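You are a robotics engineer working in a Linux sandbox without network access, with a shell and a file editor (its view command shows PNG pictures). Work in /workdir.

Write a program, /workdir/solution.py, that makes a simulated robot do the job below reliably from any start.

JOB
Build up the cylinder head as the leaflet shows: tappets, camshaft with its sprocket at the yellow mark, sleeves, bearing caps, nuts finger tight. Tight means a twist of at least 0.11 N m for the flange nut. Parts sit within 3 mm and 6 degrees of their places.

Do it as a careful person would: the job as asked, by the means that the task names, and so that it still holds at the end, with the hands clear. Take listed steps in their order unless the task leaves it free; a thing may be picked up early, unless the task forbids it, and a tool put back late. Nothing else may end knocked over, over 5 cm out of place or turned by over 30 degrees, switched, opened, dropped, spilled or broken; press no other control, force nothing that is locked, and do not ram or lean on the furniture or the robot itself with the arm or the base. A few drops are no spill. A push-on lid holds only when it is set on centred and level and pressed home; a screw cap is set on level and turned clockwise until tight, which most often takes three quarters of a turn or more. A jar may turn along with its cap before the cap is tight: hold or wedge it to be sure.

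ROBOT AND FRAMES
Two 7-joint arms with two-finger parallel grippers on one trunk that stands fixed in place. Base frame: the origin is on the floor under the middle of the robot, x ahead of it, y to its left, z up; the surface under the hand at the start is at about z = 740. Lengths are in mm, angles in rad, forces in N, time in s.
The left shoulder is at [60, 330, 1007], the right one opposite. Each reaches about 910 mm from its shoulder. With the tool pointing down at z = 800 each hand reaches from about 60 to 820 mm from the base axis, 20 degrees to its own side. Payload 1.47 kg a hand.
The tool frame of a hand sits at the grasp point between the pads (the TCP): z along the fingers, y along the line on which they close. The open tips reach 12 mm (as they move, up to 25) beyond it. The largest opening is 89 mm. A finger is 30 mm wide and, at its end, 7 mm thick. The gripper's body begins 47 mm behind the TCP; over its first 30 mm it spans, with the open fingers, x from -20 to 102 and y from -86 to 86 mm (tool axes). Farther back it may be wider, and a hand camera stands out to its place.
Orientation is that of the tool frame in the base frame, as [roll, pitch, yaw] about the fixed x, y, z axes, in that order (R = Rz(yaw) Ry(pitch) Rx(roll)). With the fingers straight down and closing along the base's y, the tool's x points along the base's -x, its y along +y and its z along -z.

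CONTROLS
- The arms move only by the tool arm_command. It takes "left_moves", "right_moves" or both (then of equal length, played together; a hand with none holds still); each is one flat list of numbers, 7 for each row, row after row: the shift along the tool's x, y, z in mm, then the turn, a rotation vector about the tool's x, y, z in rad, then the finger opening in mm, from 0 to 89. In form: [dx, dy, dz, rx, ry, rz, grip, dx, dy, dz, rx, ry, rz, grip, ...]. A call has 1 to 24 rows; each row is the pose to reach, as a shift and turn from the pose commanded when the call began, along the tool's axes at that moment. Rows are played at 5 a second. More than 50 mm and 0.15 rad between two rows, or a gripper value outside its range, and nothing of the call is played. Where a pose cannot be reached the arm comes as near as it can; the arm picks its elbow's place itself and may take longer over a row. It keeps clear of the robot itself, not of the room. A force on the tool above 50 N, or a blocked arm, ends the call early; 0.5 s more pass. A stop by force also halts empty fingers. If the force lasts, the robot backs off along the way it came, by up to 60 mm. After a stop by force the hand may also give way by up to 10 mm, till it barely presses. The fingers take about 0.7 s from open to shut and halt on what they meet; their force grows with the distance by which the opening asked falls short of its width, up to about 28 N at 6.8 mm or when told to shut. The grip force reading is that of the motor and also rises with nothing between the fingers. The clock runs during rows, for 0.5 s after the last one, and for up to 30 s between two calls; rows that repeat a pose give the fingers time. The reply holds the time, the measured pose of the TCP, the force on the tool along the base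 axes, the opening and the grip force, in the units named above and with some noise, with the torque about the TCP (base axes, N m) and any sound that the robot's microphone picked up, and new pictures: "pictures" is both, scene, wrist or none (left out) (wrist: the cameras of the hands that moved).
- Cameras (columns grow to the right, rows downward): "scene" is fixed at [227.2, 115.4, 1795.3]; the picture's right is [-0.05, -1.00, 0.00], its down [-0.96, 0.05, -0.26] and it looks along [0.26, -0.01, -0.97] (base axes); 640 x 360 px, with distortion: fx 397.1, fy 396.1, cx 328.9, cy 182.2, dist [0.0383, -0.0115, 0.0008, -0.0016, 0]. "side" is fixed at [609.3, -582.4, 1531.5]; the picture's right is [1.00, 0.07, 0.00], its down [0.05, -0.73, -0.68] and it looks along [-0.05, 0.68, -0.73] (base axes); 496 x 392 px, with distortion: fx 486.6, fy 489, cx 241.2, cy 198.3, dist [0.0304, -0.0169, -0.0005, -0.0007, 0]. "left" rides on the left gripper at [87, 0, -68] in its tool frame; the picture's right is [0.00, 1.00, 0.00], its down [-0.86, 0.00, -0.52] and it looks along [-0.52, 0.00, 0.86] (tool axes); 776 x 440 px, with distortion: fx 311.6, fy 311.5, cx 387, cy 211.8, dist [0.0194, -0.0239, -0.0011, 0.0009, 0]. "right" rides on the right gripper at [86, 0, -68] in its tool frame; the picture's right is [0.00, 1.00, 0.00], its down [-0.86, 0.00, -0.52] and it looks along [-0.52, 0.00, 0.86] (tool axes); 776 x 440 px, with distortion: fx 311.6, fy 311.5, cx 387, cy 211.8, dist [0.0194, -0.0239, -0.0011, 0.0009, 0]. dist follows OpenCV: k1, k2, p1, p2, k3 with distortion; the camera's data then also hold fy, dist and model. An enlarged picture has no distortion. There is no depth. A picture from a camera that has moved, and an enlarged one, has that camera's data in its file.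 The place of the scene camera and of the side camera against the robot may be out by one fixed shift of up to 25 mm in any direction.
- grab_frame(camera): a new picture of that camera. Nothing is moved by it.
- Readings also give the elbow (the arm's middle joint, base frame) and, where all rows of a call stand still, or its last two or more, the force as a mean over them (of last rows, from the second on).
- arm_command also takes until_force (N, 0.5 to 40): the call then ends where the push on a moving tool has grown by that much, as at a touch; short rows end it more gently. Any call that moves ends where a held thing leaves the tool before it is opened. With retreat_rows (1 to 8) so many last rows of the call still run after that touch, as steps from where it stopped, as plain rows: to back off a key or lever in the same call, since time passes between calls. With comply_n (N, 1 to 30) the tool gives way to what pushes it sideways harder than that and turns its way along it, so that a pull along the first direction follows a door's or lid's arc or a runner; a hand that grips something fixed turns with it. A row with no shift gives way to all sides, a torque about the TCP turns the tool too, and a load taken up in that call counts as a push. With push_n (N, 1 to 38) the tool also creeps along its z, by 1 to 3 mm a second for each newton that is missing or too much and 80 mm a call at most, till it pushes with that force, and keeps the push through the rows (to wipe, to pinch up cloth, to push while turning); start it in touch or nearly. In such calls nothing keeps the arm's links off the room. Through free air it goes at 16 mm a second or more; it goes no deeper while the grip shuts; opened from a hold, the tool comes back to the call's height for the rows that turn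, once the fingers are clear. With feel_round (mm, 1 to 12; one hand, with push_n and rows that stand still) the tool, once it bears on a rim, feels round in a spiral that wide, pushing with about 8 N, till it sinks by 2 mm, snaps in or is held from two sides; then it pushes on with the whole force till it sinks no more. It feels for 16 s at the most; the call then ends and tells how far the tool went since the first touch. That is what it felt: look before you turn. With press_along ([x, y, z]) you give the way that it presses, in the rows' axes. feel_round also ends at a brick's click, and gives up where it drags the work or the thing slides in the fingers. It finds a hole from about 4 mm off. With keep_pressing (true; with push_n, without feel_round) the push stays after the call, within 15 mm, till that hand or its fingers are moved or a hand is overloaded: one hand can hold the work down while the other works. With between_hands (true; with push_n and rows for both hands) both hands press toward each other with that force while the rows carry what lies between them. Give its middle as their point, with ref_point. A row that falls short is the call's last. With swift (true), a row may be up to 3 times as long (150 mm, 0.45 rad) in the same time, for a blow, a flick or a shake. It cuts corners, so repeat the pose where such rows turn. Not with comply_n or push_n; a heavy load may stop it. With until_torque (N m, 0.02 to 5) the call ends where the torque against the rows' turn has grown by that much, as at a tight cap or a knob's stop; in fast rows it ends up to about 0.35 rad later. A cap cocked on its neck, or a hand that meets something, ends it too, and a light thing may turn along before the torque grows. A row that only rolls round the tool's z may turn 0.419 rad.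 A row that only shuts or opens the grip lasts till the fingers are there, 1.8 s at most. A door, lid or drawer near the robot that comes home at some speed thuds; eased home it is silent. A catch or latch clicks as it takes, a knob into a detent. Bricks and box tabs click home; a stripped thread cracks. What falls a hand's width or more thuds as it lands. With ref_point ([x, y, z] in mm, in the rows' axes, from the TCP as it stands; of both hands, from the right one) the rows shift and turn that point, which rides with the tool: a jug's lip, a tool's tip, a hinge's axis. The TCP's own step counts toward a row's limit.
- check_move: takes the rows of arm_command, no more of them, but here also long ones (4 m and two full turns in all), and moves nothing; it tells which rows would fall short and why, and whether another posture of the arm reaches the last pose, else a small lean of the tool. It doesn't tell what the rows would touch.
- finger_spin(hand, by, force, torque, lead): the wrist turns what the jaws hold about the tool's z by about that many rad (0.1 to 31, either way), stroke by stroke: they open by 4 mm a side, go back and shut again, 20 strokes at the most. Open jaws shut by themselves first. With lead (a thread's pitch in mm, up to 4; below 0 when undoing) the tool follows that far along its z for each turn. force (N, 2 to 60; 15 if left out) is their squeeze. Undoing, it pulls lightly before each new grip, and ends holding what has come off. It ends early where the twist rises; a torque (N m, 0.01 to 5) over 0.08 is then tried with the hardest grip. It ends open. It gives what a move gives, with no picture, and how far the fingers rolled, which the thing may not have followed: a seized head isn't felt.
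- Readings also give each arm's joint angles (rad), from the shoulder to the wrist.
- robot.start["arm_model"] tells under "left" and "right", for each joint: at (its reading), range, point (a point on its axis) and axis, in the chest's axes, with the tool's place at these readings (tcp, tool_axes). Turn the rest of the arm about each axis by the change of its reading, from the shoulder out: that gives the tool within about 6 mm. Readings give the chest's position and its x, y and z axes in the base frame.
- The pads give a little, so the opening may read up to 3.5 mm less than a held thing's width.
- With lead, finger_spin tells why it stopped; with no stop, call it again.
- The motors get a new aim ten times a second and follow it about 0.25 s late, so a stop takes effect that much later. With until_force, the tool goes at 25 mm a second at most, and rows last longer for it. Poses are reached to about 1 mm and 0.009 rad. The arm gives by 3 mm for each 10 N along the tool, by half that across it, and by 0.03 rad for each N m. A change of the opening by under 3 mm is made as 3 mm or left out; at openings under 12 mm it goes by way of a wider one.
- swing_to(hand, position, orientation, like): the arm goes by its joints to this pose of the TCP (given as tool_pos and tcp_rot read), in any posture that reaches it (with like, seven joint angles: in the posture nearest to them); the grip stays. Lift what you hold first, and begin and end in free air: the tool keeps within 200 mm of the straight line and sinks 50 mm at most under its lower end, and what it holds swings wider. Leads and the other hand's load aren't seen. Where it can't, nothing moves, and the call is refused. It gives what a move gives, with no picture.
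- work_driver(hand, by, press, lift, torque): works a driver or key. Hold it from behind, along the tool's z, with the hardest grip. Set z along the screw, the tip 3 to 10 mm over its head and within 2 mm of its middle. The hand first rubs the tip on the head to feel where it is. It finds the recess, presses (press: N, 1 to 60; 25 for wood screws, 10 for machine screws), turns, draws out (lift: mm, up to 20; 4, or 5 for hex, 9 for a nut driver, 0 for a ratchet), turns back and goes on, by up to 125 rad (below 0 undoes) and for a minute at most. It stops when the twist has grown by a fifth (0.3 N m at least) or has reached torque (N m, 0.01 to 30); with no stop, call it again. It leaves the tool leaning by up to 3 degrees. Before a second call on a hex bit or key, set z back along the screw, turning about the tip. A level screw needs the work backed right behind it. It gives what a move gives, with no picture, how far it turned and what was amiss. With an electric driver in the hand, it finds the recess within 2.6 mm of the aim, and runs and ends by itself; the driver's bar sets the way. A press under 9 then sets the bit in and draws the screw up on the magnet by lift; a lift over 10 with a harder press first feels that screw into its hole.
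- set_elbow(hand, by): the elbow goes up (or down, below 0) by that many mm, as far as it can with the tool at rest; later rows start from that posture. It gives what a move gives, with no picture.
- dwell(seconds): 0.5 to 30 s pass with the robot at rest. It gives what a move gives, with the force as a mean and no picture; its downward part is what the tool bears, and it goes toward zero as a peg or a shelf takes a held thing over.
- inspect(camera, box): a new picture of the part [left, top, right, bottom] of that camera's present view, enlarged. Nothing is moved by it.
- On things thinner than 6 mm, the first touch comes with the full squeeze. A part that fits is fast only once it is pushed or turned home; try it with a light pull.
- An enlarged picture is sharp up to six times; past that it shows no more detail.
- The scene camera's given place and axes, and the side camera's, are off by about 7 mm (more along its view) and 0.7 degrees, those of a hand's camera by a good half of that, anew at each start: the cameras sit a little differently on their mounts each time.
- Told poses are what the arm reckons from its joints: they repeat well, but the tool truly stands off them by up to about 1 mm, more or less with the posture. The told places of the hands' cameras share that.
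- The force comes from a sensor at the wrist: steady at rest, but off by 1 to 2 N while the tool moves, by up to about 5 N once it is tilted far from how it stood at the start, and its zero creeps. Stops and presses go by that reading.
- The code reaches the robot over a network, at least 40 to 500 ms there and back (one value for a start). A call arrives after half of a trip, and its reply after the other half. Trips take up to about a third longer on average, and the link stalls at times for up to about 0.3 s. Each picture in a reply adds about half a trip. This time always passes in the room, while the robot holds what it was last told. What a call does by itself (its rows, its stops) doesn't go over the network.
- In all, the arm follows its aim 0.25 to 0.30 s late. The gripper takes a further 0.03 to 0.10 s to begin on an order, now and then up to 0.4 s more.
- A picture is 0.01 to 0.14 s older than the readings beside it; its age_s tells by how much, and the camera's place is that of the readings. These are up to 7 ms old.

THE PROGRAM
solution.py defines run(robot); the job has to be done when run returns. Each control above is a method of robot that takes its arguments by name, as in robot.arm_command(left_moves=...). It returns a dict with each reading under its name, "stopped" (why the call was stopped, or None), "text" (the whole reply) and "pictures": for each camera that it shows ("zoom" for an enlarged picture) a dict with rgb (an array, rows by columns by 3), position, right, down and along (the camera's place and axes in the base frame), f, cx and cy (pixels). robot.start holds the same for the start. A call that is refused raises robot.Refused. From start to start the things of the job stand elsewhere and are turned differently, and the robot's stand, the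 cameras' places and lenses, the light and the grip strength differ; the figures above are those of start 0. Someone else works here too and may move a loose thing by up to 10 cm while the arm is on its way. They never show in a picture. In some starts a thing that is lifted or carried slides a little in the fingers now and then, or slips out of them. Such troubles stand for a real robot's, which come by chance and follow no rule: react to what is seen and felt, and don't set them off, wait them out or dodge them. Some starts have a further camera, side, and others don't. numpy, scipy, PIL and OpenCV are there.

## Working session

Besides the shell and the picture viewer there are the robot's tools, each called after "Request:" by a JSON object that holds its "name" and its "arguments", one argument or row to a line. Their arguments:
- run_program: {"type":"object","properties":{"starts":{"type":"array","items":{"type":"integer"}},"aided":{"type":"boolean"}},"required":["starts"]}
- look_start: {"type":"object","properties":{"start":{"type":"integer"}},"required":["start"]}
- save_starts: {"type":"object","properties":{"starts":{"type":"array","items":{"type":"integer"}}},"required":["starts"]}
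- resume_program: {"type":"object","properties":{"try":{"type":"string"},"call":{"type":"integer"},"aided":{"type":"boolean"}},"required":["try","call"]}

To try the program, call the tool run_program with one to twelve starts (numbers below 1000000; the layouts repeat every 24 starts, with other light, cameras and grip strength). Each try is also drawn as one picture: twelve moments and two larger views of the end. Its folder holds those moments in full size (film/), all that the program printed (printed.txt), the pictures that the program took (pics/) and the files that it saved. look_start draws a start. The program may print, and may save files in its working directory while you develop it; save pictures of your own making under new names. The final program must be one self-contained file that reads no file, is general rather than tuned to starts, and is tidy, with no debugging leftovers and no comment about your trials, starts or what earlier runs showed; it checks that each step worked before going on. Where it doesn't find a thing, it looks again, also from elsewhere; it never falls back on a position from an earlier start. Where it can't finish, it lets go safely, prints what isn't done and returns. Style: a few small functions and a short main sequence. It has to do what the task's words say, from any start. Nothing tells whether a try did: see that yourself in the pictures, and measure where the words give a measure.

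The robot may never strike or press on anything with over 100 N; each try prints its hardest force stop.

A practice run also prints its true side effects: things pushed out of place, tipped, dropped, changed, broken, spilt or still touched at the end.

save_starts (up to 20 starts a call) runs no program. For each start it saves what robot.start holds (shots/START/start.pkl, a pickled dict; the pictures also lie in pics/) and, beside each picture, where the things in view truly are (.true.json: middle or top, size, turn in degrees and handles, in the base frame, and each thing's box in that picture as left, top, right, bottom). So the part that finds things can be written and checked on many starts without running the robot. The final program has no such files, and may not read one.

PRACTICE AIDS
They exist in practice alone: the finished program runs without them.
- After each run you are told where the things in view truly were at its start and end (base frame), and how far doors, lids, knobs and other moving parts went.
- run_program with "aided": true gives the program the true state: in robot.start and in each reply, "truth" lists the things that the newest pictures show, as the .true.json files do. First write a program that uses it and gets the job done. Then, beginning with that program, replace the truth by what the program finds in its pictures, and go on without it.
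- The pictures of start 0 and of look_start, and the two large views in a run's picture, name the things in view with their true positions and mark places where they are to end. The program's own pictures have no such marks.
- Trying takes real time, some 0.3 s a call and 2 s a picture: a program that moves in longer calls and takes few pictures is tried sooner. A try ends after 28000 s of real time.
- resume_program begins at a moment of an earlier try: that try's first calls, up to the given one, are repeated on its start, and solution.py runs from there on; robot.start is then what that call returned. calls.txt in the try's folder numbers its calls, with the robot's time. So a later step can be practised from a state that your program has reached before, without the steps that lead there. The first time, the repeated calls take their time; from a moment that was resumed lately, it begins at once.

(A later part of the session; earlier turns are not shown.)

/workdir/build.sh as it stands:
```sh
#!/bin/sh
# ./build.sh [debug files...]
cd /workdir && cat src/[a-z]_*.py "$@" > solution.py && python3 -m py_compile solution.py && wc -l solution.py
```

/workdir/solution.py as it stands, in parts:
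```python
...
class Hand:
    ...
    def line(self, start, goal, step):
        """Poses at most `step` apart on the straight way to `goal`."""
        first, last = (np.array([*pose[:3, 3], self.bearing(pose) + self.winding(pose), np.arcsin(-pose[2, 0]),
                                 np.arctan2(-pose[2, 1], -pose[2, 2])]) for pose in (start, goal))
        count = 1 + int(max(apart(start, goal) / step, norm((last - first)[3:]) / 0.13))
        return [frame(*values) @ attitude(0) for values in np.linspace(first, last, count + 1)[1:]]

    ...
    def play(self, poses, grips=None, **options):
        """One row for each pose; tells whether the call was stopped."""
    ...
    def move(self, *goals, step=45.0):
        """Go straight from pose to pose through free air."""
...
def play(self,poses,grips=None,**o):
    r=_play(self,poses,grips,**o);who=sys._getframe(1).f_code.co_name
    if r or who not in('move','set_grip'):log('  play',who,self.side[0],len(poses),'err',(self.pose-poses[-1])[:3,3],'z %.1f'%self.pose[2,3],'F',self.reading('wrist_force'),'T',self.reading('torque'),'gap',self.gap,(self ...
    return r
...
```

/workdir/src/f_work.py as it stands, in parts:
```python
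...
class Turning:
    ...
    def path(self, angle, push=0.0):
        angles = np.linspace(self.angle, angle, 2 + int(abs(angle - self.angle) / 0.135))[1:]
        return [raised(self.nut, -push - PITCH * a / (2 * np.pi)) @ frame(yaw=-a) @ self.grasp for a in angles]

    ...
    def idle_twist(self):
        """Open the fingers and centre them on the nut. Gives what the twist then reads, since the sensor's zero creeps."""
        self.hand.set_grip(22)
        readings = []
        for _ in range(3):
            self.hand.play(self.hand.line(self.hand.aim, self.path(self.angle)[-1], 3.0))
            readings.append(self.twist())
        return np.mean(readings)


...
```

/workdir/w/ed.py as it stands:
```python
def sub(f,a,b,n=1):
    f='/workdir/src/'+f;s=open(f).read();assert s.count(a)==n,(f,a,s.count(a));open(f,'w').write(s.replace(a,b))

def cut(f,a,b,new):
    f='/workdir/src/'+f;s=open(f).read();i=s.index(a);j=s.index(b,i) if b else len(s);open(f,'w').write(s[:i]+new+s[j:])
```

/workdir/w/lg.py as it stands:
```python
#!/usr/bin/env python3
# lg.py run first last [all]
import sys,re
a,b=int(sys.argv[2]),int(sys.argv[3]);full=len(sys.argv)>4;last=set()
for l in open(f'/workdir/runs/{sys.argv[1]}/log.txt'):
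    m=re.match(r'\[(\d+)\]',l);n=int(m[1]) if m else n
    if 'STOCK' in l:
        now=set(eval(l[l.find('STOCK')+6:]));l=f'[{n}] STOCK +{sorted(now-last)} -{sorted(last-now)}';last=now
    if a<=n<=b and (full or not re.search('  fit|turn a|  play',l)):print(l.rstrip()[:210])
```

```bash
cd /workdir; python3 w/lg.py 055_start108 0 9999 all | grep -v "fit see_seated" | cut -c1-170
```

```text
[467]   play idle_twist l 2 err [ 0.96  1.89 -2.97] z 908.3 F [0.  1.3 0.3] T [-0.21  0.01 -0.07] gap 22.0
[468]   play idle_twist l 1 err [ 0.96  1.69 -2.87] z 908.4 F [0.  1.4 0.3] T [-0.21  0.02 -0.07] gap 22.0
[469]   play idle_twist l 1 err [ 0.86  1.69 -2.97] z 908.3 F [0.  1.4 0.2] T [-0.22  0.01 -0.08] gap 22.0
[470]   play grip_anew l 4 err [ 1.06  0.69 -2.76] z 908.3 F [ 0.8 -1.   0. ] T [-0.27 -0.01 -0.1 ] gap 14.8
[471]   play turn l 8 err [ 0.89  0.72 -2.55] z 908.3 F [ 0.2 -1.7  0. ] T [-0.22  0.05 -0.05] gap 14.8
[472]   play grip_anew l 11 err [ 1.06  0.79 -3.35] z 907.5 F [-2.4  0.4  0. ] T [-0.25  0.06 -0.06] gap 14.8
[473]   play turn l 8 err [ 0.99  0.42 -3.14] z 907.5 F [-1.  -1.6  0.4] T [-0.21  0.04 -0.06] gap 14.8
[474]   play grip_anew l 11 err [ 1.26  0.49 -2.24] z 908.4 F [ 0.  -0.4  0.4] T [-0.25  0.08 -0.06] gap 14.8
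[475]   play turn l 8 err [ 1.19  0.42 -2.03] z 908.4 F [-0.1 -1.7  0.7] T [-0.25  0.05 -0.06] gap 14.8
[476]   play grip_anew l 11 err [ 1.56  0.69 -2.43] z 908.0 F [-0.6 -0.6  0.1] T [-0.27  0.   -0.08] gap 14.8
[477]   play turn l 8 err [ 1.39  0.32 -2.23] z 908.0 F [-0.2 -2.   0.4] T [-0.2   0.07 -0.05] gap 14.8
[478]   play grip_anew l 11 err [ 1.46  0.79 -2.83] z 907.4 F [ 2.2 -0.2 -0.1] T [-0.22 -0.04 -0.07] gap 14.8
[479]   play turn l 8 err [ 1.19  0.42 -2.62] z 907.4 F [-0.2 -1.4  0.1] T [-0.2  -0.01 -0.04] gap 14.8
[480]   play grip_anew l 11 err [ 1.76  0.49 -2.72] z 907.3 F [0.2 0.6 0. ] T [-0.27  0.01 -0.08] gap 14.8
[481]   play turn l 8 err [ 1.39  0.22 -2.31] z 907.5 F [-1.1 -1.3  0.3] T [-0.26  0.02 -0.05] gap 14.8
[482]   play grip_anew l 11 err [ 1.76  0.69 -2.31] z 907.5 F [0.6 0.3 1.1] T [-0.23 -0.02 -0.08] gap 14.8
[483]   play turn l 8 err [ 1.19  0.02 -2.1 ] z 907.5 F [-0.1 -1.4  1. ] T [-0.26  0.04 -0.07] gap 14.8
[484]   play grip_anew l 11 err [ 1.56  0.69 -2.  ] z 907.6 F [ 1.4 -1.2  0.9] T [-0.25  0.   -0.07] gap 14.8
[485]   play turn l 8 err [ 1.59  0.12 -1.89] z 907.5 F [-0.3 -1.2  0.9] T [-0.26  0.08 -0.08] gap 14.8
[486]   play grip_anew l 11 err [ 1.86  0.59 -2.89] z 906.5 F [ 0.8 -1.   0.1] T [-0.24  0.01 -0.05] gap 14.8
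[487]   play turn l 8 err [ 1.39  0.02 -2.88] z 906.3 F [ 0.3 -1.5  0.3] T [-0.23  0.05 -0.06] gap 14.8
[488]   play grip_anew l 11 err [ 1.06  0.59 -2.38] z 906.8 F [ 2.2 -0.4  0.5] T [-0.25 -0.02 -0.05] gap 14.5
[489]   play turn l 8 err [ 1.09  0.62 -2.08] z 906.9 F [-2.7  0.3  1.1] T [-0.24  0.23 -0.07] gap 13.3
[490]   play grip_anew l 11 err [ 2.06  0.79 -2.88] z 906.1 F [ 1.9 -0.5  0.1] T [-0.19 -0.04 -0.07] gap 13.3
[491]   play turn l 8 err [ 1.49 -0.18 -2.77] z 906.0 F [ 2.8 -2.1  0.3] T [-0.22  0.09 -0.06] gap 12.8
[492]   play grip_anew l 11 err [ 1.76  0.69 -3.27] z 905.5 F [0.8 0.7 0.2] T [-0.21  0.06 -0.07] gap 12.8
[493]   play turn l 8 err [ 1.39  0.02 -3.16] z 905.4 F [ 1.  -1.7  0.1] T [-0.18  0.09 -0.05] gap 12.8
[494]   play grip_anew l 11 err [ 1.06  0.69 -3.06] z 905.5 F [ 0.2 -0.7  0.1] T [-0.22 -0.02 -0.08] gap 12.8
[495]   play turn l 8 err [ 1.09  0.62 -2.95] z 905.4 F [-0.3 -1.7  0. ] T [-0.23  0.08 -0.06] gap 12.8
[496]   play grip_anew l 11 err [ 1.76  0.79 -3.15] z 905.2 F [0.1 0.3 0. ] T [-0.19 -0.01 -0.07] gap 12.8
[497]   play turn l 8 err [ 1.49 -0.18 -2.84] z 905.3 F [-0.3 -1.   0.2] T [-0.19  0.07 -0.09] gap 12.8
[498]   play grip_anew l 11 err [ 1.66  0.69 -3.14] z 905.0 F [ 0.6 -0.7 -0.1] T [-0.21  0.   -0.07] gap 12.8
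[499]   play turn l 8 err [ 1.49  0.22 -2.93] z 905.0 F [ 0.2 -1.8  0.2] T [-0.24  0.12 -0.07] gap 12.8
[500]   play grip_anew l 11 err [ 2.26  0.79 -2.93] z 905.0 F [ 1.2 -0.6 -0.3] T [-0.23  0.02 -0.07] gap 12.8
[501]   play turn l 8 err [ 1.79 -0.48 -2.63] z 905.1 F [ 1.8 -2.9 -0.2] T [-0.3   0.05 -0.06] gap 12.8
[502]   play grip_anew l 11 err [ 1.86  0.79 -3.13] z 904.6 F [ 0.   0.  -0.1] T [-0.18  0.03 -0.05] gap 12.8
[503]   play turn l 8 err [ 1.69 -0.38 -2.92] z 904.6 F [-0.4 -1.2  0.1] T [-0.17  0.06 -0.04] gap 12.8
[504]   play grip_anew l 11 err [ 1.46  0.89 -3.42] z 904.1 F [-0.2 -0.5 -0.1] T [-0.21 -0.02 -0.07] gap 12.8
[505]   play turn l 8 err [ 1.59 -0.08 -3.31] z 904.0 F [-0.7 -2.1  0. ] T [-0.27  0.04  0.07] gap 13.3
[506]   play grip_anew l 11 err [ 2.06  0.99 -3.11] z 904.2 F [ 2.1 -1.  -0.3] T [-0.24  0.   -0.05] gap 13.3
[507]   play turn l 1 err [ 2.17  0.93 -3.1 ] z 904.2 F [ 1.3 -0.5  0.1] T [-0.24  0.01  0.08] gap 13.3
[508]   play turn l 1 err [ 2.26  0.87 -3.08] z 904.2 F [ 3.6 -1.4  0. ] T [-0.32 -0.04  0.17] gap 13.6
[509]   play turn l 1 err [ 2.45  0.81 -3.07] z 904.2 F [ 3.7 -1.5 -0.2] T [-0.33 -0.08  0.19] gap 13.9
[510]   play turn l 1 err [ 2.62  0.45 -2.95] z 904.3 F [ 4.1 -1.9 -0.2] T [-0.34 -0.1   0.13] gap 13.9
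[511]   play turn l 1 err [ 2.99  0.3  -3.04] z 904.2 F [ 5.1 -2.5  0. ] T [-0.29 -0.03  0.09] gap 14.5
[514]   fit see_head head d [-0.21  0.28  0.09  0.   -0.    0.02] score 0.73
[514] SEATED 1.0
```

```bash
cd /workdir; python3 - <<'E'
exec(open('/workdir/w/ed.py').read())
sub('f_work.py','''            self.hand.play(self.hand.line(self.hand.aim, self.path(self.angle)[-1], 3.0))
''','''            self.hand.move(*self.path(self.angle), step=3.0)
''',1)
E
./build.sh; cp solution.py bak/solution_056.py; rm -rf bak/src_056; cp -r src bak/src_056; sed -n '/^class Turning/,/^# ---.*one part/p' solution.py
```

```text
1645 solution.py
class Turning:
    """A hand on a nut that is on its stud. Angles count clockwise from where a stroke begins."""

    def __init__(self, plan, highest=np.inf):
        self.hand, self.grasp = plan.hand, inv(plan.held)
        self.nut = raised(plan.home @ plan.held, min(highest, (self.hand.aim - plan.home)[2, 3]))

    @property
    def angle(self):
        return -heading(inv(self.nut) @ self.hand.aim @ inv(self.grasp))

    def path(self, angle, push=0.0):
        angles = np.linspace(self.angle, angle, 2 + int(abs(angle - self.angle) / 0.135))[1:]
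        return [raised(self.nut, -push - PITCH * a / (2 * np.pi)) @ frame(yaw=-a) @ self.grasp for a in angles]

    def turn(self, by, push=0.0, **options):
        """Turn on, at most to the end of the stroke; tells whether that was stopped."""
        if self.angle > STROKE - 0.03:
            self.grip_anew()
        return self.hand.play(self.path(min(STROKE, self.angle + by), push), **options)

    def grip_anew(self):
        """Open, go back by one flat and shut again."""
        self.nut = raised(self.nut, -PITCH / 6)
        back = self.path(0.0)
        stopped = self.hand.play([self.hand.aim] + back + back[-1:] * 2, [22.0] * (len(back) + 2) + [0.0])
        if stopped or not 10 < self.hand.gap < 15.5:
            raise Trouble("the fingers lost the nut")

    def twist(self):
        """The torque on the tool about the stud."""
        lever = (self.hand.pose - self.nut)[:3, 3] / 1000
        return self.hand.reading("torque")[2] + np.cross(lever, self.hand.reading("wrist_force"))[2]

    def idle_twist(self):
        """Open the fingers and centre them on the nut. Gives what the twist then reads, since the sensor's zero creeps."""
        self.hand.set_grip(22)
        readings = []
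        for _ in range(3):
            self.hand.move(*self.path(self.angle), step=3.0)
            readings.append(self.twist())
        return np.mean(readings)


def start_thread(plan):
    """Set the nut on its stud and turn it by one flat; tells whether it then holds against a light pull."""
    hand = plan.hand
    if not hand.feel(raised(plan.home, 1), 4.0, 1.5):
        return False
    Turning(plan).turn(STROKE, push=3.0)
    resting = raised(hand.aim, 3.3)
    hand.play([resting] + [raised(resting, 4)] * 3)
    caught = (hand.pose - resting)[2, 3] < 1.5 and holds(plan)
    if caught:
        hand.play([resting] * 2)
    return caught


def screw_down(plan):
    """Run the started nut down and tighten it; tells whether the twist was reached."""
    hand, turning = plan.hand, Turning(plan, HANDLING[NUT].entry + 0.5)
    free = [(turning.idle_twist(), 13.0)] * 3
    turning.grip_anew()
    for _ in range(55):
        snug = turning.turn(STROKE, until_torque=0.15)
        twist, gap = np.median(free, axis=0)
        free.append((turning.twist(), hand.gap))
        if snug or turning.twist() > twist + 0.08:
            twists = []
            for _ in range(5):
                turning.turn(np.radians(4))
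                twists.append(turning.twist() - twist)
            if np.mean(twists[2:]) > TIGHT or hand.gap > gap + 0.9:
                return np.mean(twists[2:]) > TIGHT
    return False


def tighten(cell, seat, plan):
    """Screw the nut down, taking it anew until it is tight and home. Gives how far it then stands above its seat."""
    as_planned = frame(y=plan.held[1, 3]) @ inv(plan.grasp.pose)   # the nut may have slid to the edge of the pads
    plan.home, plan.held = plan.home @ plan.held @ inv(as_planned), as_planned
    for _ in range(6):
        try:
            tight = plan.hand.grip == 0 and screw_down(plan)
        except Trouble:   # the fingers have shut above the nut, or on its flange
            tight, plan.home = False, raised(plan.home, np.sign(plan.hand.gap - plan.grasp.width))
        felt = (plan.hand.pose - plan.home)[2, 3] if tight else np.inf
        let_go(plan)
        height = min(felt, see_seated(cell, seat))
        if height == np.inf or tight and height < 3:
            return height
        take_anew(cell, plan, min(height, HANDLING[NUT].entry))
    raise Trouble("the nut does not get tight")


# ---------------------------------------------------------------- one part from the bench to its seat
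```

Request:
{"name": "run_program", "arguments": {
  "starts": [108,117,124,125,126,127,129,132,133,135,141,142]
}}

```text
start 108: the program ran to its end; ended at 2013 s after 844 calls; force stops 0; side effects: none; picture: runs/056_start108/film.png
truly, at the start (base frame, mm): small tappet middle [550.0, 144.0, 754.0], turned -160.0 degrees; large tappet middle [503.0, -42.0, 754.0], turned -80.0 degrees; large tappet middle [502.0, -116.0, 754.0], turned 156.0 degrees; small tappet middle [636.0, 177.0, 754.0], turned -7.0 degrees; small tappet middle [518.0, 85.0, 754.0], turned 174.0 degrees; large tappet middle [579.0, -294.0, 754.0], turned -103.0 degrees; camshaft middle [615.0, -13.0, 774.0], turned -98.0 degrees; dowel sleeve middle [674.0, 243.0, 748.0], turned 159.0 degrees; bearing cap middle [609.0, 229.0, 750.0], turned -84.0 degrees; dowel sleeve middle [705.0, 224.0, 748.0], turned 84.0 degrees; bearing cap middle [818.0, 204.0, 750.0], turned -149.0 degrees; flange nut middle [530.0, -204.0, 746.0], turned -126.0 degrees; flange nut middle [763.0, -247.0, 746.0], turned 127.0 degrees; flange nut middle [605.0, -225.0, 746.0], turned -35.0 degrees; flange nut middle [668.0, -363.0, 746.0], turned -101.0 degrees; camshaft rest middle [616.0, 3.0, 757.0], turned -98.0 degrees
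truly, at the end (base frame, mm): small tappet middle [738.0, -59.0, 815.0], turned -169.0 degrees; large tappet middle [741.0, -21.0, 815.0], turned -120.0 degrees; large tappet middle [747.0, 41.0, 815.0], turned -152.0 degrees; small tappet middle [750.0, 79.0, 815.0], turned 29.0 degrees; small tappet middle [732.0, -120.0, 815.0], turned 128.0 degrees; large tappet middle [729.0, -158.0, 815.0], turned 35.0 degrees; camshaft middle [738.0, -56.0, 850.0], turned -95.0 degrees; dowel sleeve middle [709.0, -87.0, 853.0], turned 63.0 degrees; bearing cap middle [735.0, -89.0, 860.0], turned -95.0 degrees; dowel sleeve middle [718.0, 12.0, 853.0], turned 9.0 degrees; bearing cap middle [744.0, 10.0, 860.0], turned -95.0 degrees; flange nut middle [718.0, 12.0, 877.0], turned -33.0 degrees; flange nut middle [770.0, 8.0, 877.0], turned -25.0 degrees; flange nut middle [761.0, -92.0, 877.0], turned 54.0 degrees; flange nut middle [709.0, -87.0, 877.0], turned -44.0 degrees; plug boot middle [467.0, -427.0, 749.0], turned 175.0 degrees

start 117: the program ran to its end; ended at 1952 s after 882 calls; force stops 0; side effects: none; picture: runs/056_start117/film.png
truly, at the start (base frame, mm): small tappet middle [505.0, 238.0, 754.0], turned -87.0 degrees; large tappet middle [508.0, -40.0, 754.0], turned 35.0 degrees; large tappet middle [601.0, -241.0, 754.0], turned -77.0 degrees; small tappet middle [502.0, 183.0, 754.0], turned -12.0 degrees; small tappet middle [503.0, 29.0, 754.0], turned 14.0 degrees; large tappet middle [498.0, -125.0, 754.0], turned 129.0 degrees; camshaft middle [615.0, 11.0, 774.0], turned -92.0 degrees; dowel sleeve middle [645.0, 221.0, 748.0], turned 25.0 degrees; bearing cap middle [820.0, 294.0, 750.0], turned -15.0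 degrees; dowel sleeve middle [550.0, 209.0, 748.0], turned 32.0 degrees; bearing cap middle [732.0, 236.0, 750.0], turned -74.0 degrees; flange nut middle [702.0, -216.0, 746.0], turned 88.0 degrees; flange nut middle [764.0, -242.0, 746.0], turned 122.0 degrees; flange nut middle [549.0, -255.0, 746.0], turned 177.0 degrees; flange nut middle [768.0, -280.0, 746.0], turned -163.0 degrees; camshaft rest middle [614.0, 27.0, 757.0], turned -92.0 degrees
truly, at the end (base frame, mm): small tappet middle [739.0, 135.0, 815.0], turned -22.0 degrees; large tappet middle [743.0, 35.0, 815.0], turned 0.0 degrees; large tappet middle [749.0, -103.0, 815.0], turned 40.0 degrees; small tappet middle [748.0, -65.0, 815.0], turned 77.0 degrees; small tappet middle [745.0, -3.0, 815.0], turned 77.0 degrees; large tappet middle [741.0, 97.0, 815.0], turned 173.0 degrees; camshaft middle [745.0, -1.0, 850.0], turned -88.0 degrees; dowel sleeve middle [716.0, 65.0, 853.0], turned -81.0 degrees; bearing cap middle [747.0, -34.0, 860.0], turned -88.0 degrees; dowel sleeve middle [720.0, -35.0, 853.0], turned -41.0 degrees; bearing cap middle [742.0, 66.0, 860.0], turned -88.0 degrees; flange nut middle [716.0, 65.0, 877.0], turned 83.0 degrees; flange nut middle [772.0, -33.0, 877.0], turned -167.0 degrees; flange nut middle [768.0, 67.0, 877.0], turned -140.0 degrees; flange nut middle [720.0, -35.0, 877.0], turned -107.0 degrees; plug boot middle [524.0, -404.0, 749.0], turned -178.0 degrees

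start 124: the program ran to its end; ended at 1987 s after 854 calls; force stops 0; side effects: none; picture: runs/056_start124/film.png
truly, at the start (base frame, mm): small tappet middle [458.0, 161.0, 754.0], turned 2.0 degrees; large tappet middle [465.0, -25.0, 754.0], turned 150.0 degrees; large tappet middle [539.0, -205.0, 754.0], turned -76.0 degrees; small tappet middle [423.0, 81.0, 754.0], turned 74.0 degrees; small tappet middle [482.0, 93.0, 754.0], turned -16.0 degrees; large tappet middle [464.0, -154.0, 754.0], turned 51.0 degrees; camshaft middle [576.0, -9.0, 774.0], turned -84.0 degrees; dowel sleeve middle [491.0, 279.0, 748.0], turned 35.0 degrees; bearing cap middle [752.0, 256.0, 750.0], turned -13.0 degrees; dowel sleeve middle [526.0, 227.0, 748.0], turned -1.0 degrees; bearing cap middle [660.0, 268.0, 750.0], turned 156.0 degrees; flange nut middle [614.0, -209.0, 746.0], turned 131.0 degrees; flange nut middle [824.0, -245.0, 746.0], turned -152.0 degrees; flange nut middle [546.0, -300.0, 746.0], turned 147.0 degrees; flange nut middle [759.0, -314.0, 746.0], turned -105.0 degrees; camshaft rest middle [574.0, 7.0, 757.0], turned -84.0 degrees
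truly, at the end (base frame, mm): small tappet middle [707.0, -79.0, 815.0], turned 17.0 degrees; large tappet middle [709.0, -117.0, 815.0], turned 114.0 degrees; large tappet middle [704.0, 21.0, 815.0], turned -162.0 degrees; small tappet middle [701.0, 121.0, 815.0], turned -66.0 degrees; small tappet middle [705.0, -17.0, 815.0], turned 36.0 degrees; large tappet middle [702.0, 83.0, 815.0], turned 3.0 degrees; camshaft middle [705.0, -15.0, 850.0], turned -88.0 degrees; dowel sleeve middle [681.0, -49.0, 853.0], turned -33.0 degrees; bearing cap middle [706.0, -48.0, 860.0], turned -88.0 degrees; dowel sleeve middle [677.0, 50.0, 853.0], turned -14.0 degrees; bearing cap middle [703.0, 51.0, 860.0], turned -88.0 degrees; flange nut middle [729.0, 53.0, 877.0], turned 161.0 degrees; flange nut middle [732.0, -47.0, 877.0], turned -109.0 degrees; flange nut middle [677.0, 51.0, 877.0], turned 84.0 degrees; flange nut middle [680.0, -49.0, 877.0], turned -37.0 degrees; plug boot middle [481.0, -416.0, 749.0], turned -178.0 degrees

start 125: the program ran to its end; ended at 1873 s after 797 calls; force stops 0; side effects: none; picture: runs/056_start125/film.png
truly, at the start (base frame, mm): small tappet middle [617.0, 214.0, 754.0], turned 116.0 degrees; large tappet middle [469.0, -71.0, 754.0], turned -30.0 degrees; large tappet middle [452.0, -162.0, 754.0], turned -70.0 degrees; small tappet middle [478.0, 161.0, 754.0], turned -101.0 degrees; small tappet middle [478.0, 0.0, 754.0], turned 61.0 degrees; large tappet middle [471.0, -253.0, 754.0], turned -144.0 degrees; camshaft middle [571.0, -60.0, 774.0], turned -91.0 degrees; dowel sleeve middle [564.0, 234.0, 748.0], turned 80.0 degrees; bearing cap middle [704.0, 223.0, 750.0], turned -128.0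 degrees; dowel sleeve middle [462.0, 100.0, 748.0], turned -120.0 degrees; bearing cap middle [739.0, 160.0, 750.0], turned -82.0 degrees; flange nut middle [642.0, -277.0, 746.0], turned -129.0 degrees; flange nut middle [718.0, -242.0, 746.0], turned -154.0 degrees; flange nut middle [584.0, -252.0, 746.0], turned -43.0 degrees; flange nut middle [670.0, -323.0, 746.0], turned -42.0 degrees; camshaft rest middle [570.0, -44.0, 757.0], turned -91.0 degrees
truly, at the end (base frame, mm): small tappet middle [698.0, 83.0, 815.0], turned -6.0 degrees; large tappet middle [696.0, -17.0, 815.0], turned 112.0 degrees; large tappet middle [697.0, 45.0, 815.0], turned -126.0 degrees; small tappet middle [695.0, -55.0, 815.0], turned -61.0 degrees; small tappet middle [693.0, -117.0, 815.0], turned 179.0 degrees; large tappet middle [693.0, -155.0, 815.0], turned -85.0 degrees; camshaft middle [695.0, -52.0, 850.0], turned -91.0 degrees; dowel sleeve middle [668.0, -85.0, 853.0], turned 29.0 degrees; bearing cap middle [696.0, 14.0, 860.0], turned -92.0 degrees; dowel sleeve middle [671.0, 14.0, 853.0], turned 144.0 degrees; bearing cap middle [694.0, -86.0, 860.0], turned -92.0 degrees; flange nut middle [671.0, 15.0, 877.0], turned -40.0 degrees; flange nut middle [723.0, 13.0, 877.0], turned 147.0 degrees; flange nut middle [720.0, -87.0, 877.0], turned 77.0 degrees; flange nut middle [668.0, -85.0, 877.0], turned 9.0 degrees; plug boot middle [448.0, -440.0, 749.0], turned 179.0 degrees

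start 126: the program ran to its end; ended at 2155 s after 916 calls; force stops 0; side effects: none; picture: runs/056_start126/film.png
truly, at the start (base frame, mm): small tappet middle [443.0, 110.0, 754.0], turned -67.0 degrees; large tappet middle [425.0, -74.0, 754.0], turned 167.0 degrees; large tappet middle [459.0, -134.0, 754.0], turned -88.0 degrees; small tappet middle [433.0, 56.0, 754.0], turned -95.0 degrees; small tappet middle [461.0, -10.0, 754.0], turned 135.0 degrees; large tappet middle [505.0, -186.0, 754.0], turned 29.0 degrees; camshaft middle [539.0, 8.0, 774.0], turned -87.0 degrees; dowel sleeve middle [453.0, 183.0, 748.0], turned 44.0 degrees; bearing cap middle [598.0, 236.0, 750.0], turned -142.0 degrees; dowel sleeve middle [498.0, 249.0, 748.0], turned 56.0 degrees; bearing cap middle [675.0, 234.0, 750.0], turned -163.0 degrees; flange nut middle [523.0, -239.0, 746.0], turned -83.0 degrees; flange nut middle [616.0, -239.0, 746.0], turned -176.0 degrees; flange nut middle [554.0, -322.0, 746.0], turned 149.0 degrees; flange nut middle [692.0, -238.0, 746.0], turned -176.0 degrees; camshaft rest middle [537.0, 24.0, 757.0], turned -87.0 degrees
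truly, at the end (base frame, mm): small tappet middle [682.0, 88.0, 815.0], turned -31.0 degrees; large tappet middle [690.0, -150.0, 815.0], turned -161.0 degrees; large tappet middle [684.0, 50.0, 815.0], turned -97.0 degrees; small tappet middle [688.0, -112.0, 815.0], turned -77.0 degrees; small tappet middle [687.0, -50.0, 815.0], turned 117.0 degrees; large tappet middle [685.0, -12.0, 815.0], turned 12.0 degrees; camshaft middle [686.0, -47.0, 849.0], turned -88.0 degrees; dowel sleeve middle [659.0, 19.0, 853.0], turned -5.0 degrees; bearing cap middle [688.0, -81.0, 860.0], turned -88.0 degrees; dowel sleeve middle [662.0, -81.0, 853.0], turned 13.0 degrees; bearing cap middle [685.0, 19.0, 860.0], turned -89.0 degrees; flange nut middle [710.0, 20.0, 877.0], turned -37.0 degrees; flange nut middle [713.0, -80.0, 877.0], turned 142.0 degrees; flange nut middle [661.0, -82.0, 877.0], turned -167.0 degrees; flange nut middle [658.0, 18.0, 877.0], turned -97.0 degrees; plug boot middle [461.0, -448.0, 749.0], turned -178.0 degrees

start 127: the program ran to its end; ended at 1929 s after 870 calls; force stops 0; side effects: none; picture: runs/056_start127/film.png
truly, at the start (base frame, mm): small tappet middle [503.0, 33.0, 754.0], turned -78.0 degrees; large tappet middle [390.0, -132.0, 754.0], turned -67.0 degrees; large tappet middle [408.0, -206.0, 754.0], turned -105.0 degrees; small tappet middle [473.0, 139.0, 754.0], turned 63.0 degrees; small tappet middle [395.0, -39.0, 754.0], turned -83.0 degrees; large tappet middle [497.0, -388.0, 754.0], turned 72.0 degrees; camshaft middle [496.0, -163.0, 774.0], turned -92.0 degrees; dowel sleeve middle [580.0, 210.0, 748.0], turned -132.0 degrees; bearing cap middle [659.0, 211.0, 750.0], turned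 -49.0 degrees; dowel sleeve middle [396.0, 15.0, 748.0], turned 164.0 degrees; bearing cap middle [705.0, 108.0, 750.0], turned -91.0 degrees; flange nut middle [585.0, -371.0, 746.0], turned -160.0 degrees; flange nut middle [621.0, -305.0, 746.0], turned 22.0 degrees; flange nut middle [583.0, -485.0, 746.0], turned 162.0 degrees; flange nut middle [637.0, -387.0, 746.0], turned 10.0 degrees; camshaft rest middle [496.0, -147.0, 757.0], turned -92.0 degrees
truly, at the end (base frame, mm): small tappet middle [642.0, -106.0, 815.0], turned -39.0 degrees; large tappet middle [641.0, -68.0, 815.0], turned -7.0 degrees; large tappet middle [641.0, -6.0, 815.0], turned -135.0 degrees; small tappet middle [642.0, -168.0, 815.0], turned 102.0 degrees; small tappet middle [640.0, 32.0, 815.0], turned -112.0 degrees; large tappet middle [643.0, -206.0, 815.0], turned 151.0 degrees; camshaft middle [642.0, -103.0, 850.0], turned -89.0 degrees; dowel sleeve middle [616.0, -137.0, 853.0], turned 127.0 degrees; bearing cap middle [641.0, -37.0, 860.0], turned -90.0 degrees; dowel sleeve middle [615.0, -37.0, 853.0], turned 110.0 degrees; bearing cap middle [643.0, -136.0, 860.0], turned -89.0 degrees; flange nut middle [668.0, -136.0, 877.0], turned -107.0 degrees; flange nut middle [667.0, -36.0, 877.0], turned 79.0 degrees; flange nut middle [616.0, -137.0, 877.0], turned 132.0 degrees; flange nut middle [615.0, -37.0, 877.0], turned -38.0 degrees; plug boot middle [409.0, -499.0, 749.0], turned -179.0 degrees

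start 129: the program ran to its end; ended at 1853 s after 854 calls; force stops 0; side effects: none; picture: runs/056_start129/film.png
truly, at the start (base frame, mm): small tappet middle [507.0, 179.0, 754.0], turned -51.0 degrees; large tappet middle [506.0, 33.0, 754.0], turned -91.0 degrees; large tappet middle [480.0, -27.0, 754.0], turned -30.0 degrees; small tappet middle [450.0, 139.0, 754.0], turned 90.0 degrees; small tappet middle [453.0, 63.0, 754.0], turned 5.0 degrees; large tappet middle [532.0, -86.0, 754.0], turned -81.0 degrees; camshaft middle [600.0, -29.0, 774.0], turned -85.0 degrees; dowel sleeve middle [517.0, 361.0, 748.0], turned 124.0 degrees; bearing cap middle [586.0, 334.0, 750.0], turned 155.0 degrees; dowel sleeve middle [540.0, 226.0, 748.0], turned -111.0 degrees; bearing cap middle [703.0, 314.0, 750.0], turned 14.0 degrees; flange nut middle [672.0, -135.0, 746.0], turned 86.0 degrees; flange nut middle [817.0, -105.0, 746.0], turned 44.0 degrees; flange nut middle [688.0, -218.0, 746.0], turned 8.0 degrees; flange nut middle [803.0, -217.0, 746.0], turned -61.0 degrees; camshaft rest middle [598.0, -13.0, 757.0], turned -85.0 degrees
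truly, at the end (base frame, mm): small tappet middle [706.0, 61.0, 815.0], turned -23.0 degrees; large tappet middle [695.0, 161.0, 815.0], turned -146.0 degrees; large tappet middle [717.0, -38.0, 815.0], turned 72.0 degrees; small tappet middle [691.0, 199.0, 815.0], turned 44.0 degrees; small tappet middle [713.0, 0.0, 815.0], turned 116.0 degrees; large tappet middle [702.0, 99.0, 815.0], turned -134.0 degrees; camshaft middle [705.0, 64.0, 849.0], turned -84.0 degrees; dowel sleeve middle [683.0, 28.0, 853.0], turned -168.0 degrees; bearing cap middle [709.0, 30.0, 860.0], turned -84.0 degrees; dowel sleeve middle [673.0, 127.0, 853.0], turned -97.0 degrees; bearing cap middle [699.0, 130.0, 860.0], turned -84.0 degrees; flange nut middle [724.0, 133.0, 877.0], turned -22.0 degrees; flange nut middle [683.0, 27.0, 877.0], turned 138.0 degrees; flange nut middle [735.0, 33.0, 877.0], turned 145.0 degrees; flange nut middle [672.0, 127.0, 877.0], turned 27.0 degrees; plug boot middle [513.0, -354.0, 749.0], turned -174.0 degrees

start 132: the program ran to its end; ended at 2575 s after 1080 calls; force stops 0; side effects: none; picture: runs/056_start132/film.png
truly, at the start (base frame, mm): small tappet middle [550.0, 144.0, 754.0], turned -160.0 degrees; large tappet middle [503.0, -42.0, 754.0], turned -80.0 degrees; large tappet middle [502.0, -116.0, 754.0], turned 156.0 degrees; small tappet middle [636.0, 177.0, 754.0], turned -7.0 degrees; small tappet middle [518.0, 85.0, 754.0], turned 174.0 degrees; large tappet middle [579.0, -294.0, 754.0], turned -103.0 degrees; camshaft middle [615.0, -13.0, 774.0], turned -98.0 degrees; dowel sleeve middle [674.0, 243.0, 748.0], turned 159.0 degrees; bearing cap middle [609.0, 229.0, 750.0], turned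 -84.0 degrees; dowel sleeve middle [705.0, 224.0, 748.0], turned 84.0 degrees; bearing cap middle [818.0, 204.0, 750.0], turned -149.0 degrees; flange nut middle [530.0, -204.0, 746.0], turned -126.0 degrees; flange nut middle [763.0, -247.0, 746.0], turned 127.0 degrees; flange nut middle [605.0, -225.0, 746.0], turned -35.0 degrees; flange nut middle [668.0, -363.0, 746.0], turned -101.0 degrees; camshaft rest middle [616.0, 3.0, 757.0], turned -98.0 degrees
truly, at the end (base frame, mm): small tappet middle [738.0, -59.0, 815.0], turned -170.0 degrees; large tappet middle [741.0, -21.0, 815.0], turned -121.0 degrees; large tappet middle [746.0, 41.0, 815.0], turned -153.0 degrees; small tappet middle [750.0, 79.0, 815.0], turned 27.0 degrees; small tappet middle [732.0, -120.0, 815.0], turned -42.0 degrees; large tappet middle [729.0, -159.0, 815.0], turned 33.0 degrees; camshaft middle [738.0, -55.0, 850.0], turned -95.0 degrees; dowel sleeve middle [710.0, -87.0, 853.0], turned 64.0 degrees; bearing cap middle [736.0, -89.0, 860.0], turned -95.0 degrees; dowel sleeve middle [718.0, 13.0, 853.0], turned -4.0 degrees; bearing cap middle [744.0, 10.0, 860.0], turned -96.0 degrees; flange nut middle [718.0, 12.0, 877.0], turned -33.0 degrees; flange nut middle [770.0, 8.0, 877.0], turned -27.0 degrees; flange nut middle [761.0, -92.0, 877.0], turned 74.0 degrees; flange nut middle [709.0, -87.0, 877.0], turned 136.0 degrees; plug boot middle [467.0, -427.0, 749.0], turned 175.0 degrees

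start 133: the program ran to its end; ended at 2079 s after 886 calls; force stops 0; side effects: none; picture: runs/056_start133/film.png
truly, at the start (base frame, mm): small tappet middle [599.0, 181.0, 754.0], turned 154.0 degrees; large tappet middle [486.0, -45.0, 754.0], turned -171.0 degrees; large tappet middle [615.0, -233.0, 754.0], turned -1.0 degrees; small tappet middle [485.0, 169.0, 754.0], turned -99.0 degrees; small tappet middle [543.0, 34.0, 754.0], turned -70.0 degrees; large tappet middle [498.0, -180.0, 754.0], turned -95.0 degrees; camshaft middle [612.0, -8.0, 774.0], turned -93.0 degrees; dowel sleeve middle [635.0, 288.0, 748.0], turned 72.0 degrees; bearing cap middle [729.0, 273.0, 750.0], turned -102.0 degrees; dowel sleeve middle [575.0, 247.0, 748.0], turned 174.0 degrees; bearing cap middle [768.0, 220.0, 750.0], turned -103.0 degrees; flange nut middle [667.0, -224.0, 746.0], turned 170.0 degrees; flange nut middle [739.0, -211.0, 746.0], turned -30.0 degrees; flange nut middle [539.0, -255.0, 746.0], turned 30.0 degrees; flange nut middle [742.0, -263.0, 746.0], turned -6.0 degrees; camshaft rest middle [612.0, 8.0, 757.0], turned -93.0 degrees
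truly, at the end (base frame, mm): small tappet middle [739.0, -78.0, 815.0], turned -166.0 degrees; large tappet middle [745.0, 22.0, 815.0], turned 145.0 degrees; large tappet middle [736.0, -116.0, 815.0], turned -25.0 degrees; small tappet middle [751.0, 121.0, 815.0], turned 137.0 degrees; small tappet middle [743.0, -16.0, 815.0], turned -178.0 degrees; large tappet middle [749.0, 83.0, 815.0], turned -55.0 degrees; camshaft middle [743.0, -13.0, 850.0], turned -93.0 degrees; dowel sleeve middle [721.0, 54.0, 853.0], turned 131.0 degrees; bearing cap middle [741.0, -47.0, 860.0], turned -94.0 degrees; dowel sleeve middle [715.0, -45.0, 853.0], turned 126.0 degrees; bearing cap middle [747.0, 52.0, 860.0], turned -94.0 degrees; flange nut middle [767.0, -49.0, 877.0], turned 143.0 degrees; flange nut middle [773.0, 51.0, 877.0], turned 34.0 degrees; flange nut middle [721.0, 54.0, 877.0], turned 88.0 degrees; flange nut middle [715.0, -46.0, 877.0], turned 77.0 degrees; plug boot middle [482.0, -392.0, 749.0], turned 177.0 degrees

start 135: the program ran to its end; ended at 1971 s after 852 calls; force stops 0; side effects: none; picture: runs/056_start135/film.png
truly, at the start (base frame, mm): small tappet middle [497.0, 257.0, 754.0], turned -164.0 degrees; large tappet middle [492.0, 40.0, 754.0], turned -84.0 degrees; large tappet middle [542.0, -148.0, 754.0], turned -108.0 degrees; small tappet middle [492.0, 203.0, 754.0], turned 166.0 degrees; small tappet middle [495.0, -36.0, 754.0], turned -91.0 degrees; large tappet middle [504.0, -88.0, 754.0], turned -67.0 degrees; camshaft middle [591.0, 65.0, 774.0], turned -94.0 degrees; dowel sleeve middle [539.0, 249.0, 748.0], turned -3.0 degrees; bearing cap middle [648.0, 337.0, 750.0], turned -86.0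 degrees; dowel sleeve middle [586.0, 284.0, 748.0], turned -129.0 degrees; bearing cap middle [736.0, 317.0, 750.0], turned 38.0 degrees; flange nut middle [608.0, -149.0, 746.0], turned -109.0 degrees; flange nut middle [664.0, -112.0, 746.0], turned -142.0 degrees; flange nut middle [710.0, -238.0, 746.0], turned -66.0 degrees; flange nut middle [820.0, -105.0, 746.0], turned -93.0 degrees; camshaft rest middle [591.0, 81.0, 757.0], turned -94.0 degrees
truly, at the end (base frame, mm): small tappet middle [717.0, 201.0, 815.0], turned -139.0 degrees; large tappet middle [736.0, -36.0, 815.0], turned -156.0 degrees; large tappet middle [725.0, 102.0, 815.0], turned -97.0 degrees; small tappet middle [733.0, 2.0, 815.0], turned 127.0 degrees; small tappet middle [728.0, 64.0, 815.0], turned -37.0 degrees; large tappet middle [720.0, 163.0, 815.0], turned -144.0 degrees; camshaft middle [728.0, 67.0, 850.0], turned -86.0 degrees; dowel sleeve middle [704.0, 30.0, 853.0], turned -46.0 degrees; bearing cap middle [722.0, 132.0, 860.0], turned -86.0 degrees; dowel sleeve middle [697.0, 130.0, 853.0], turned -131.0 degrees; bearing cap middle [730.0, 33.0, 860.0], turned -84.0 degrees; flange nut middle [748.0, 134.0, 877.0], turned -16.0 degrees; flange nut middle [756.0, 35.0, 877.0], turned 146.0 degrees; flange nut middle [704.0, 31.0, 877.0], turned 75.0 degrees; flange nut middle [697.0, 130.0, 877.0], turned -92.0 degrees; plug boot middle [522.0, -345.0, 749.0], turned -176.0 degrees

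start 141: the program ran to its end; ended at 1955 s after 923 calls; force stops 0; side effects: none; picture: runs/056_start141/film.png
truly, at the start (base frame, mm): small tappet middle [505.0, 239.0, 754.0], turned -87.0 degrees; large tappet middle [508.0, -40.0, 754.0], turned 35.0 degrees; large tappet middle [601.0, -241.0, 754.0], turned -77.0 degrees; small tappet middle [501.0, 183.0, 754.0], turned -12.0 degrees; small tappet middle [503.0, 29.0, 754.0], turned 14.0 degrees; large tappet middle [498.0, -125.0, 754.0], turned 129.0 degrees; camshaft middle [615.0, 12.0, 774.0], turned -92.0 degrees; dowel sleeve middle [645.0, 221.0, 748.0], turned 25.0 degrees; bearing cap middle [820.0, 294.0, 750.0], turned -15.0 degrees; dowel sleeve middle [550.0, 209.0, 748.0], turned 32.0 degrees; bearing cap middle [732.0, 236.0, 750.0], turned -74.0 degrees; flange nut middle [702.0, -216.0, 746.0], turned 88.0 degrees; flange nut middle [764.0, -241.0, 746.0], turned 122.0 degrees; flange nut middle [549.0, -255.0, 746.0], turned 177.0 degrees; flange nut middle [768.0, -279.0, 746.0], turned -163.0 degrees; camshaft rest middle [614.0, 28.0, 757.0], turned -92.0 degrees
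truly, at the end (base frame, mm): small tappet middle [739.0, 135.0, 815.0], turned -21.0 degrees; large tappet middle [743.0, 35.0, 815.0], turned 0.0 degrees; large tappet middle [749.0, -102.0, 815.0], turned 39.0 degrees; small tappet middle [747.0, -65.0, 815.0], turned -52.0 degrees; small tappet middle [745.0, -3.0, 815.0], turned 76.0 degrees; large tappet middle [741.0, 97.0, 815.0], turned 175.0 degrees; camshaft middle [745.0, 0.0, 850.0], turned -88.0 degrees; dowel sleeve middle [716.0, 65.0, 853.0], turned -55.0 degrees; bearing cap middle [747.0, -34.0, 860.0], turned -89.0 degrees; dowel sleeve middle [720.0, -35.0, 853.0], turned -44.0 degrees; bearing cap middle [742.0, 66.0, 860.0], turned -87.0 degrees; flange nut middle [716.0, 65.0, 877.0], turned 83.0 degrees; flange nut middle [772.0, -33.0, 877.0], turned -162.0 degrees; flange nut middle [768.0, 67.0, 877.0], turned -147.0 degrees; flange nut middle [720.0, -35.0, 877.0], turned -105.0 degrees; plug boot middle [524.0, -403.0, 749.0], turned -178.0 degrees

start 142: the program ran to its end; ended at 1952 s after 866 calls; force stops 0; side effects: none; picture: runs/056_start142/film.png
truly, at the start (base frame, mm): small tappet middle [573.0, 95.0, 754.0], turned 43.0 degrees; large tappet middle [566.0, -20.0, 754.0], turned -76.0 degrees; large tappet middle [555.0, -126.0, 754.0], turned 23.0 degrees; small tappet middle [563.0, 41.0, 754.0], turned -100.0 degrees; small tappet middle [508.0, -28.0, 754.0], turned 65.0 degrees; large tappet middle [550.0, -257.0, 754.0], turned 60.0 degrees; camshaft middle [631.0, -20.0, 774.0], turned -94.0 degrees; dowel sleeve middle [559.0, 234.0, 748.0], turned 157.0 degrees; bearing cap middle [848.0, 234.0, 750.0], turned -53.0 degrees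; dowel sleeve middle [619.0, 229.0, 748.0], turned 155.0 degrees; bearing cap middle [731.0, 211.0, 750.0], turned -83.0 degrees; flange nut middle [794.0, -236.0, 746.0], turned -84.0 degrees; flange nut middle [692.0, -255.0, 746.0], turned 54.0 degrees; flange nut middle [784.0, -335.0, 746.0], turned 78.0 degrees; flange nut middle [684.0, -300.0, 746.0], turned -107.0 degrees; plug boot middle [502.0, -412.0, 749.0], turned 176.0 degrees
truly, at the end (base frame, mm): small tappet middle [761.0, -100.0, 815.0], turned 124.0 degrees; large tappet middle [772.0, 62.0, 815.0], turned -175.0 degrees; large tappet middle [768.0, 0.0, 815.0], turned 156.0 degrees; small tappet middle [765.0, -38.0, 815.0], turned 120.0 degrees; small tappet middle [775.0, 100.0, 815.0], turned 136.0 degrees; large tappet middle [759.0, -138.0, 815.0], turned 177.0 degrees; camshaft middle [766.0, -35.0, 850.0], turned -94.0 degrees; dowel sleeve middle [737.0, -67.0, 854.0], turned 100.0 degrees; bearing cap middle [763.0, -69.0, 860.0], turned -94.0 degrees; dowel sleeve middle [744.0, 33.0, 853.0], turned 57.0 degrees; bearing cap middle [770.0, 32.0, 860.0], turned -94.0 degrees; flange nut middle [796.0, 29.0, 877.0], turned -32.0 degrees; flange nut middle [744.0, 33.0, 877.0], turned 14.0 degrees; flange nut middle [737.0, -67.0, 877.0], turned 159.0 degrees; flange nut middle [789.0, -71.0, 877.0], turned 16.0 degrees; plug boot middle [502.0, -412.0, 749.0], turned 176.0 degrees
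```

```bash
cd /workdir; wc -c runs/056_*/printed.txt; cmp solution.py bak/solution_056.py && echo same; grep -n "#" solution.py | cut -c1-170 | grep -v -- "-----"; grep -n "open(\|pickle\|print(" solution.py; awk 'length>135' solution.py | wc -l; sed -n 1,30p solution.py
```

```text
0 runs/056_start108/printed.txt
0 runs/056_start117/printed.txt
0 runs/056_start124/printed.txt
0 runs/056_start125/printed.txt
0 runs/056_start126/printed.txt
0 runs/056_start127/printed.txt
0 runs/056_start129/printed.txt
0 runs/056_start132/printed.txt
0 runs/056_start133/printed.txt
0 runs/056_start135/printed.txt
0 runs/056_start141/printed.txt
0 runs/056_start142/printed.txt
0 total
same
195:BORES = {-119: 14.0, -81: 16.5, -19: 16.5, 19: 14.0, 81: 14.0, 119: 16.5}   # x: tappet radius
291:SEATS = [   # in the head's frame and in the leaflet's order; of the tappets, the cramped ones come first
417:FREE = np.array([5, 5, 5, 0.1, 0.1, 0.1])   # how far a fit may shift (mm) and turn (rad) a shape
453:CLEAR, CRUISE = 918.0, 955.0   # TCP heights at which the fingers, and all that they may hold, are above the studs
469:        self.grip = 89.0   # `aim` and `grip` are what the arm and the fingers were last told, `pose` and `gap` what they read
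474:        self.head, self.shunned = None, []   # the head as this arm reckons it, and poses at which a step failed
676:TILTS = [frame(pitch=tilt) for tilt in np.radians(range(-150, 181, 30))] + [frame(roll=-1.83), frame(roll=1.83)]   # how a fallen part may lie
677:PROPPED = [frame(roll=slope) @ frame(pitch=side * QUARTER) for slope in (-0.9, -0.46, 0.46, 0.9) for side in range(4)]   # a cap with one end up
678:LOOKOUTS = [(-140, -230), (-240, 0), (0, -70), (140, -230), (240, 0)]   # in the head's frame
681:ENGINE = [block(371, 800, 6, 128, 0, 12), block(380, 800, 12, 115, 0, 112), post(24, 100, 135, 435, 38)]   # bolted on beside the head
690:        self.found, self.views = [], {}   # the parts as first seen on the bench, and a picture from each lookout
953:STROKE = np.pi / 3   # a nut is turned on by one flat at a time
954:BENCH_EDGE = -300    # y in the head's frame
959:    pose: np.ndarray   # of the tool, in the part's frame
962:    spare: float = 11.0   # how much wider the fingers are on their way down
969:    pick_turns: list     # turns about the upright that leave the part the same
970:    seat_turns: list     # the same for its seat
971:    entry: float         # height above the seat at which it first meets the head
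972:    drops: list          # heights above the seat at which it may be let go
973:    presses: list        # ways to set the finger tips on its top
1075:    start: np.ndarray   # the part's pose, turned so that the grasp fits it
1076:    goal: np.ndarray    # the same where it is to go
1078:    held: np.ndarray = None   # the part's pose in the tool's frame, once it is taken
1079:    home: np.ndarray = None   # the tool's pose that has the part on its seat, once it is on the way there
1135:             (-16, 4), (16, 4), (0, -3)]   # the last three need flat ends
1266:PINCHED = np.array([2, 1, 0.1, 0.005, 0.03, 0.01])    # how far a part can be from where the fingers took it, in tool axes
1267:SLID = np.array([6, 1, 6, 0.005, 0.15, 0.01])         # the same once it has slid between the pads
1268:ON_BENCH = np.array([2, 2, 1, 0.001, 0.001, 0.004])   # how far the head can be from where an arm reckons it
1313:    if hand.gap > 8 and plan.on_bench:   # a part that is only laid aside may turn in the closing fingers
1337:    doubt = max(0.1, 0.05 * abs(apart(slid, view.pose) - apart(still, view.pose)))   # a picture tells little about depth
1463:TIGHT = 0.12   # N m beyond what the free thread takes
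1545:    as_planned = frame(y=plan.held[1, 3]) @ inv(plan.grasp.pose)   # the nut may have slid to the edge of the pads
1550:        except Trouble:   # the fingers have shut above the nut, or on its flange
1640:        print(f"Stopped: {trouble}. Not done:", ", ".join(seat.shape.name for seat in SEATS[len(cell.mounted):]))
1645:            print(f"The {hand.side} hand is not clear: {trouble}")
2
"""Build up the cylinder head: tappets, camshaft, sleeves, bearing caps, nuts.

Poses are 4x4 matrices in the base frame, lengths mm, angles rad. The head's own
frame has x towards the yellow mark, y towards the leaflet and z up from the bench.
"""
import itertools
from contextlib import suppress
from copy import copy
from dataclasses import dataclass, field, replace
from functools import lru_cache

import cv2
import numpy as np
from numpy.linalg import inv, norm
from scipy.ndimage import find_objects, label, map_coordinates, maximum_filter
from scipy.optimize import differential_evolution, least_squares
from scipy.spatial.transform import Rotation

BENCH = 740.0
QUARTER = np.pi / 2
ALL_ROUND = np.radians(np.arange(0, 360, 10))


class Trouble(Exception):
    """A step did not work."""


# ---------------------------------------------------------------- geometry

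def frame(x=0.0, y=0.0, z=0.0, yaw=0.0, pitch=0.0, roll=0.0):
```

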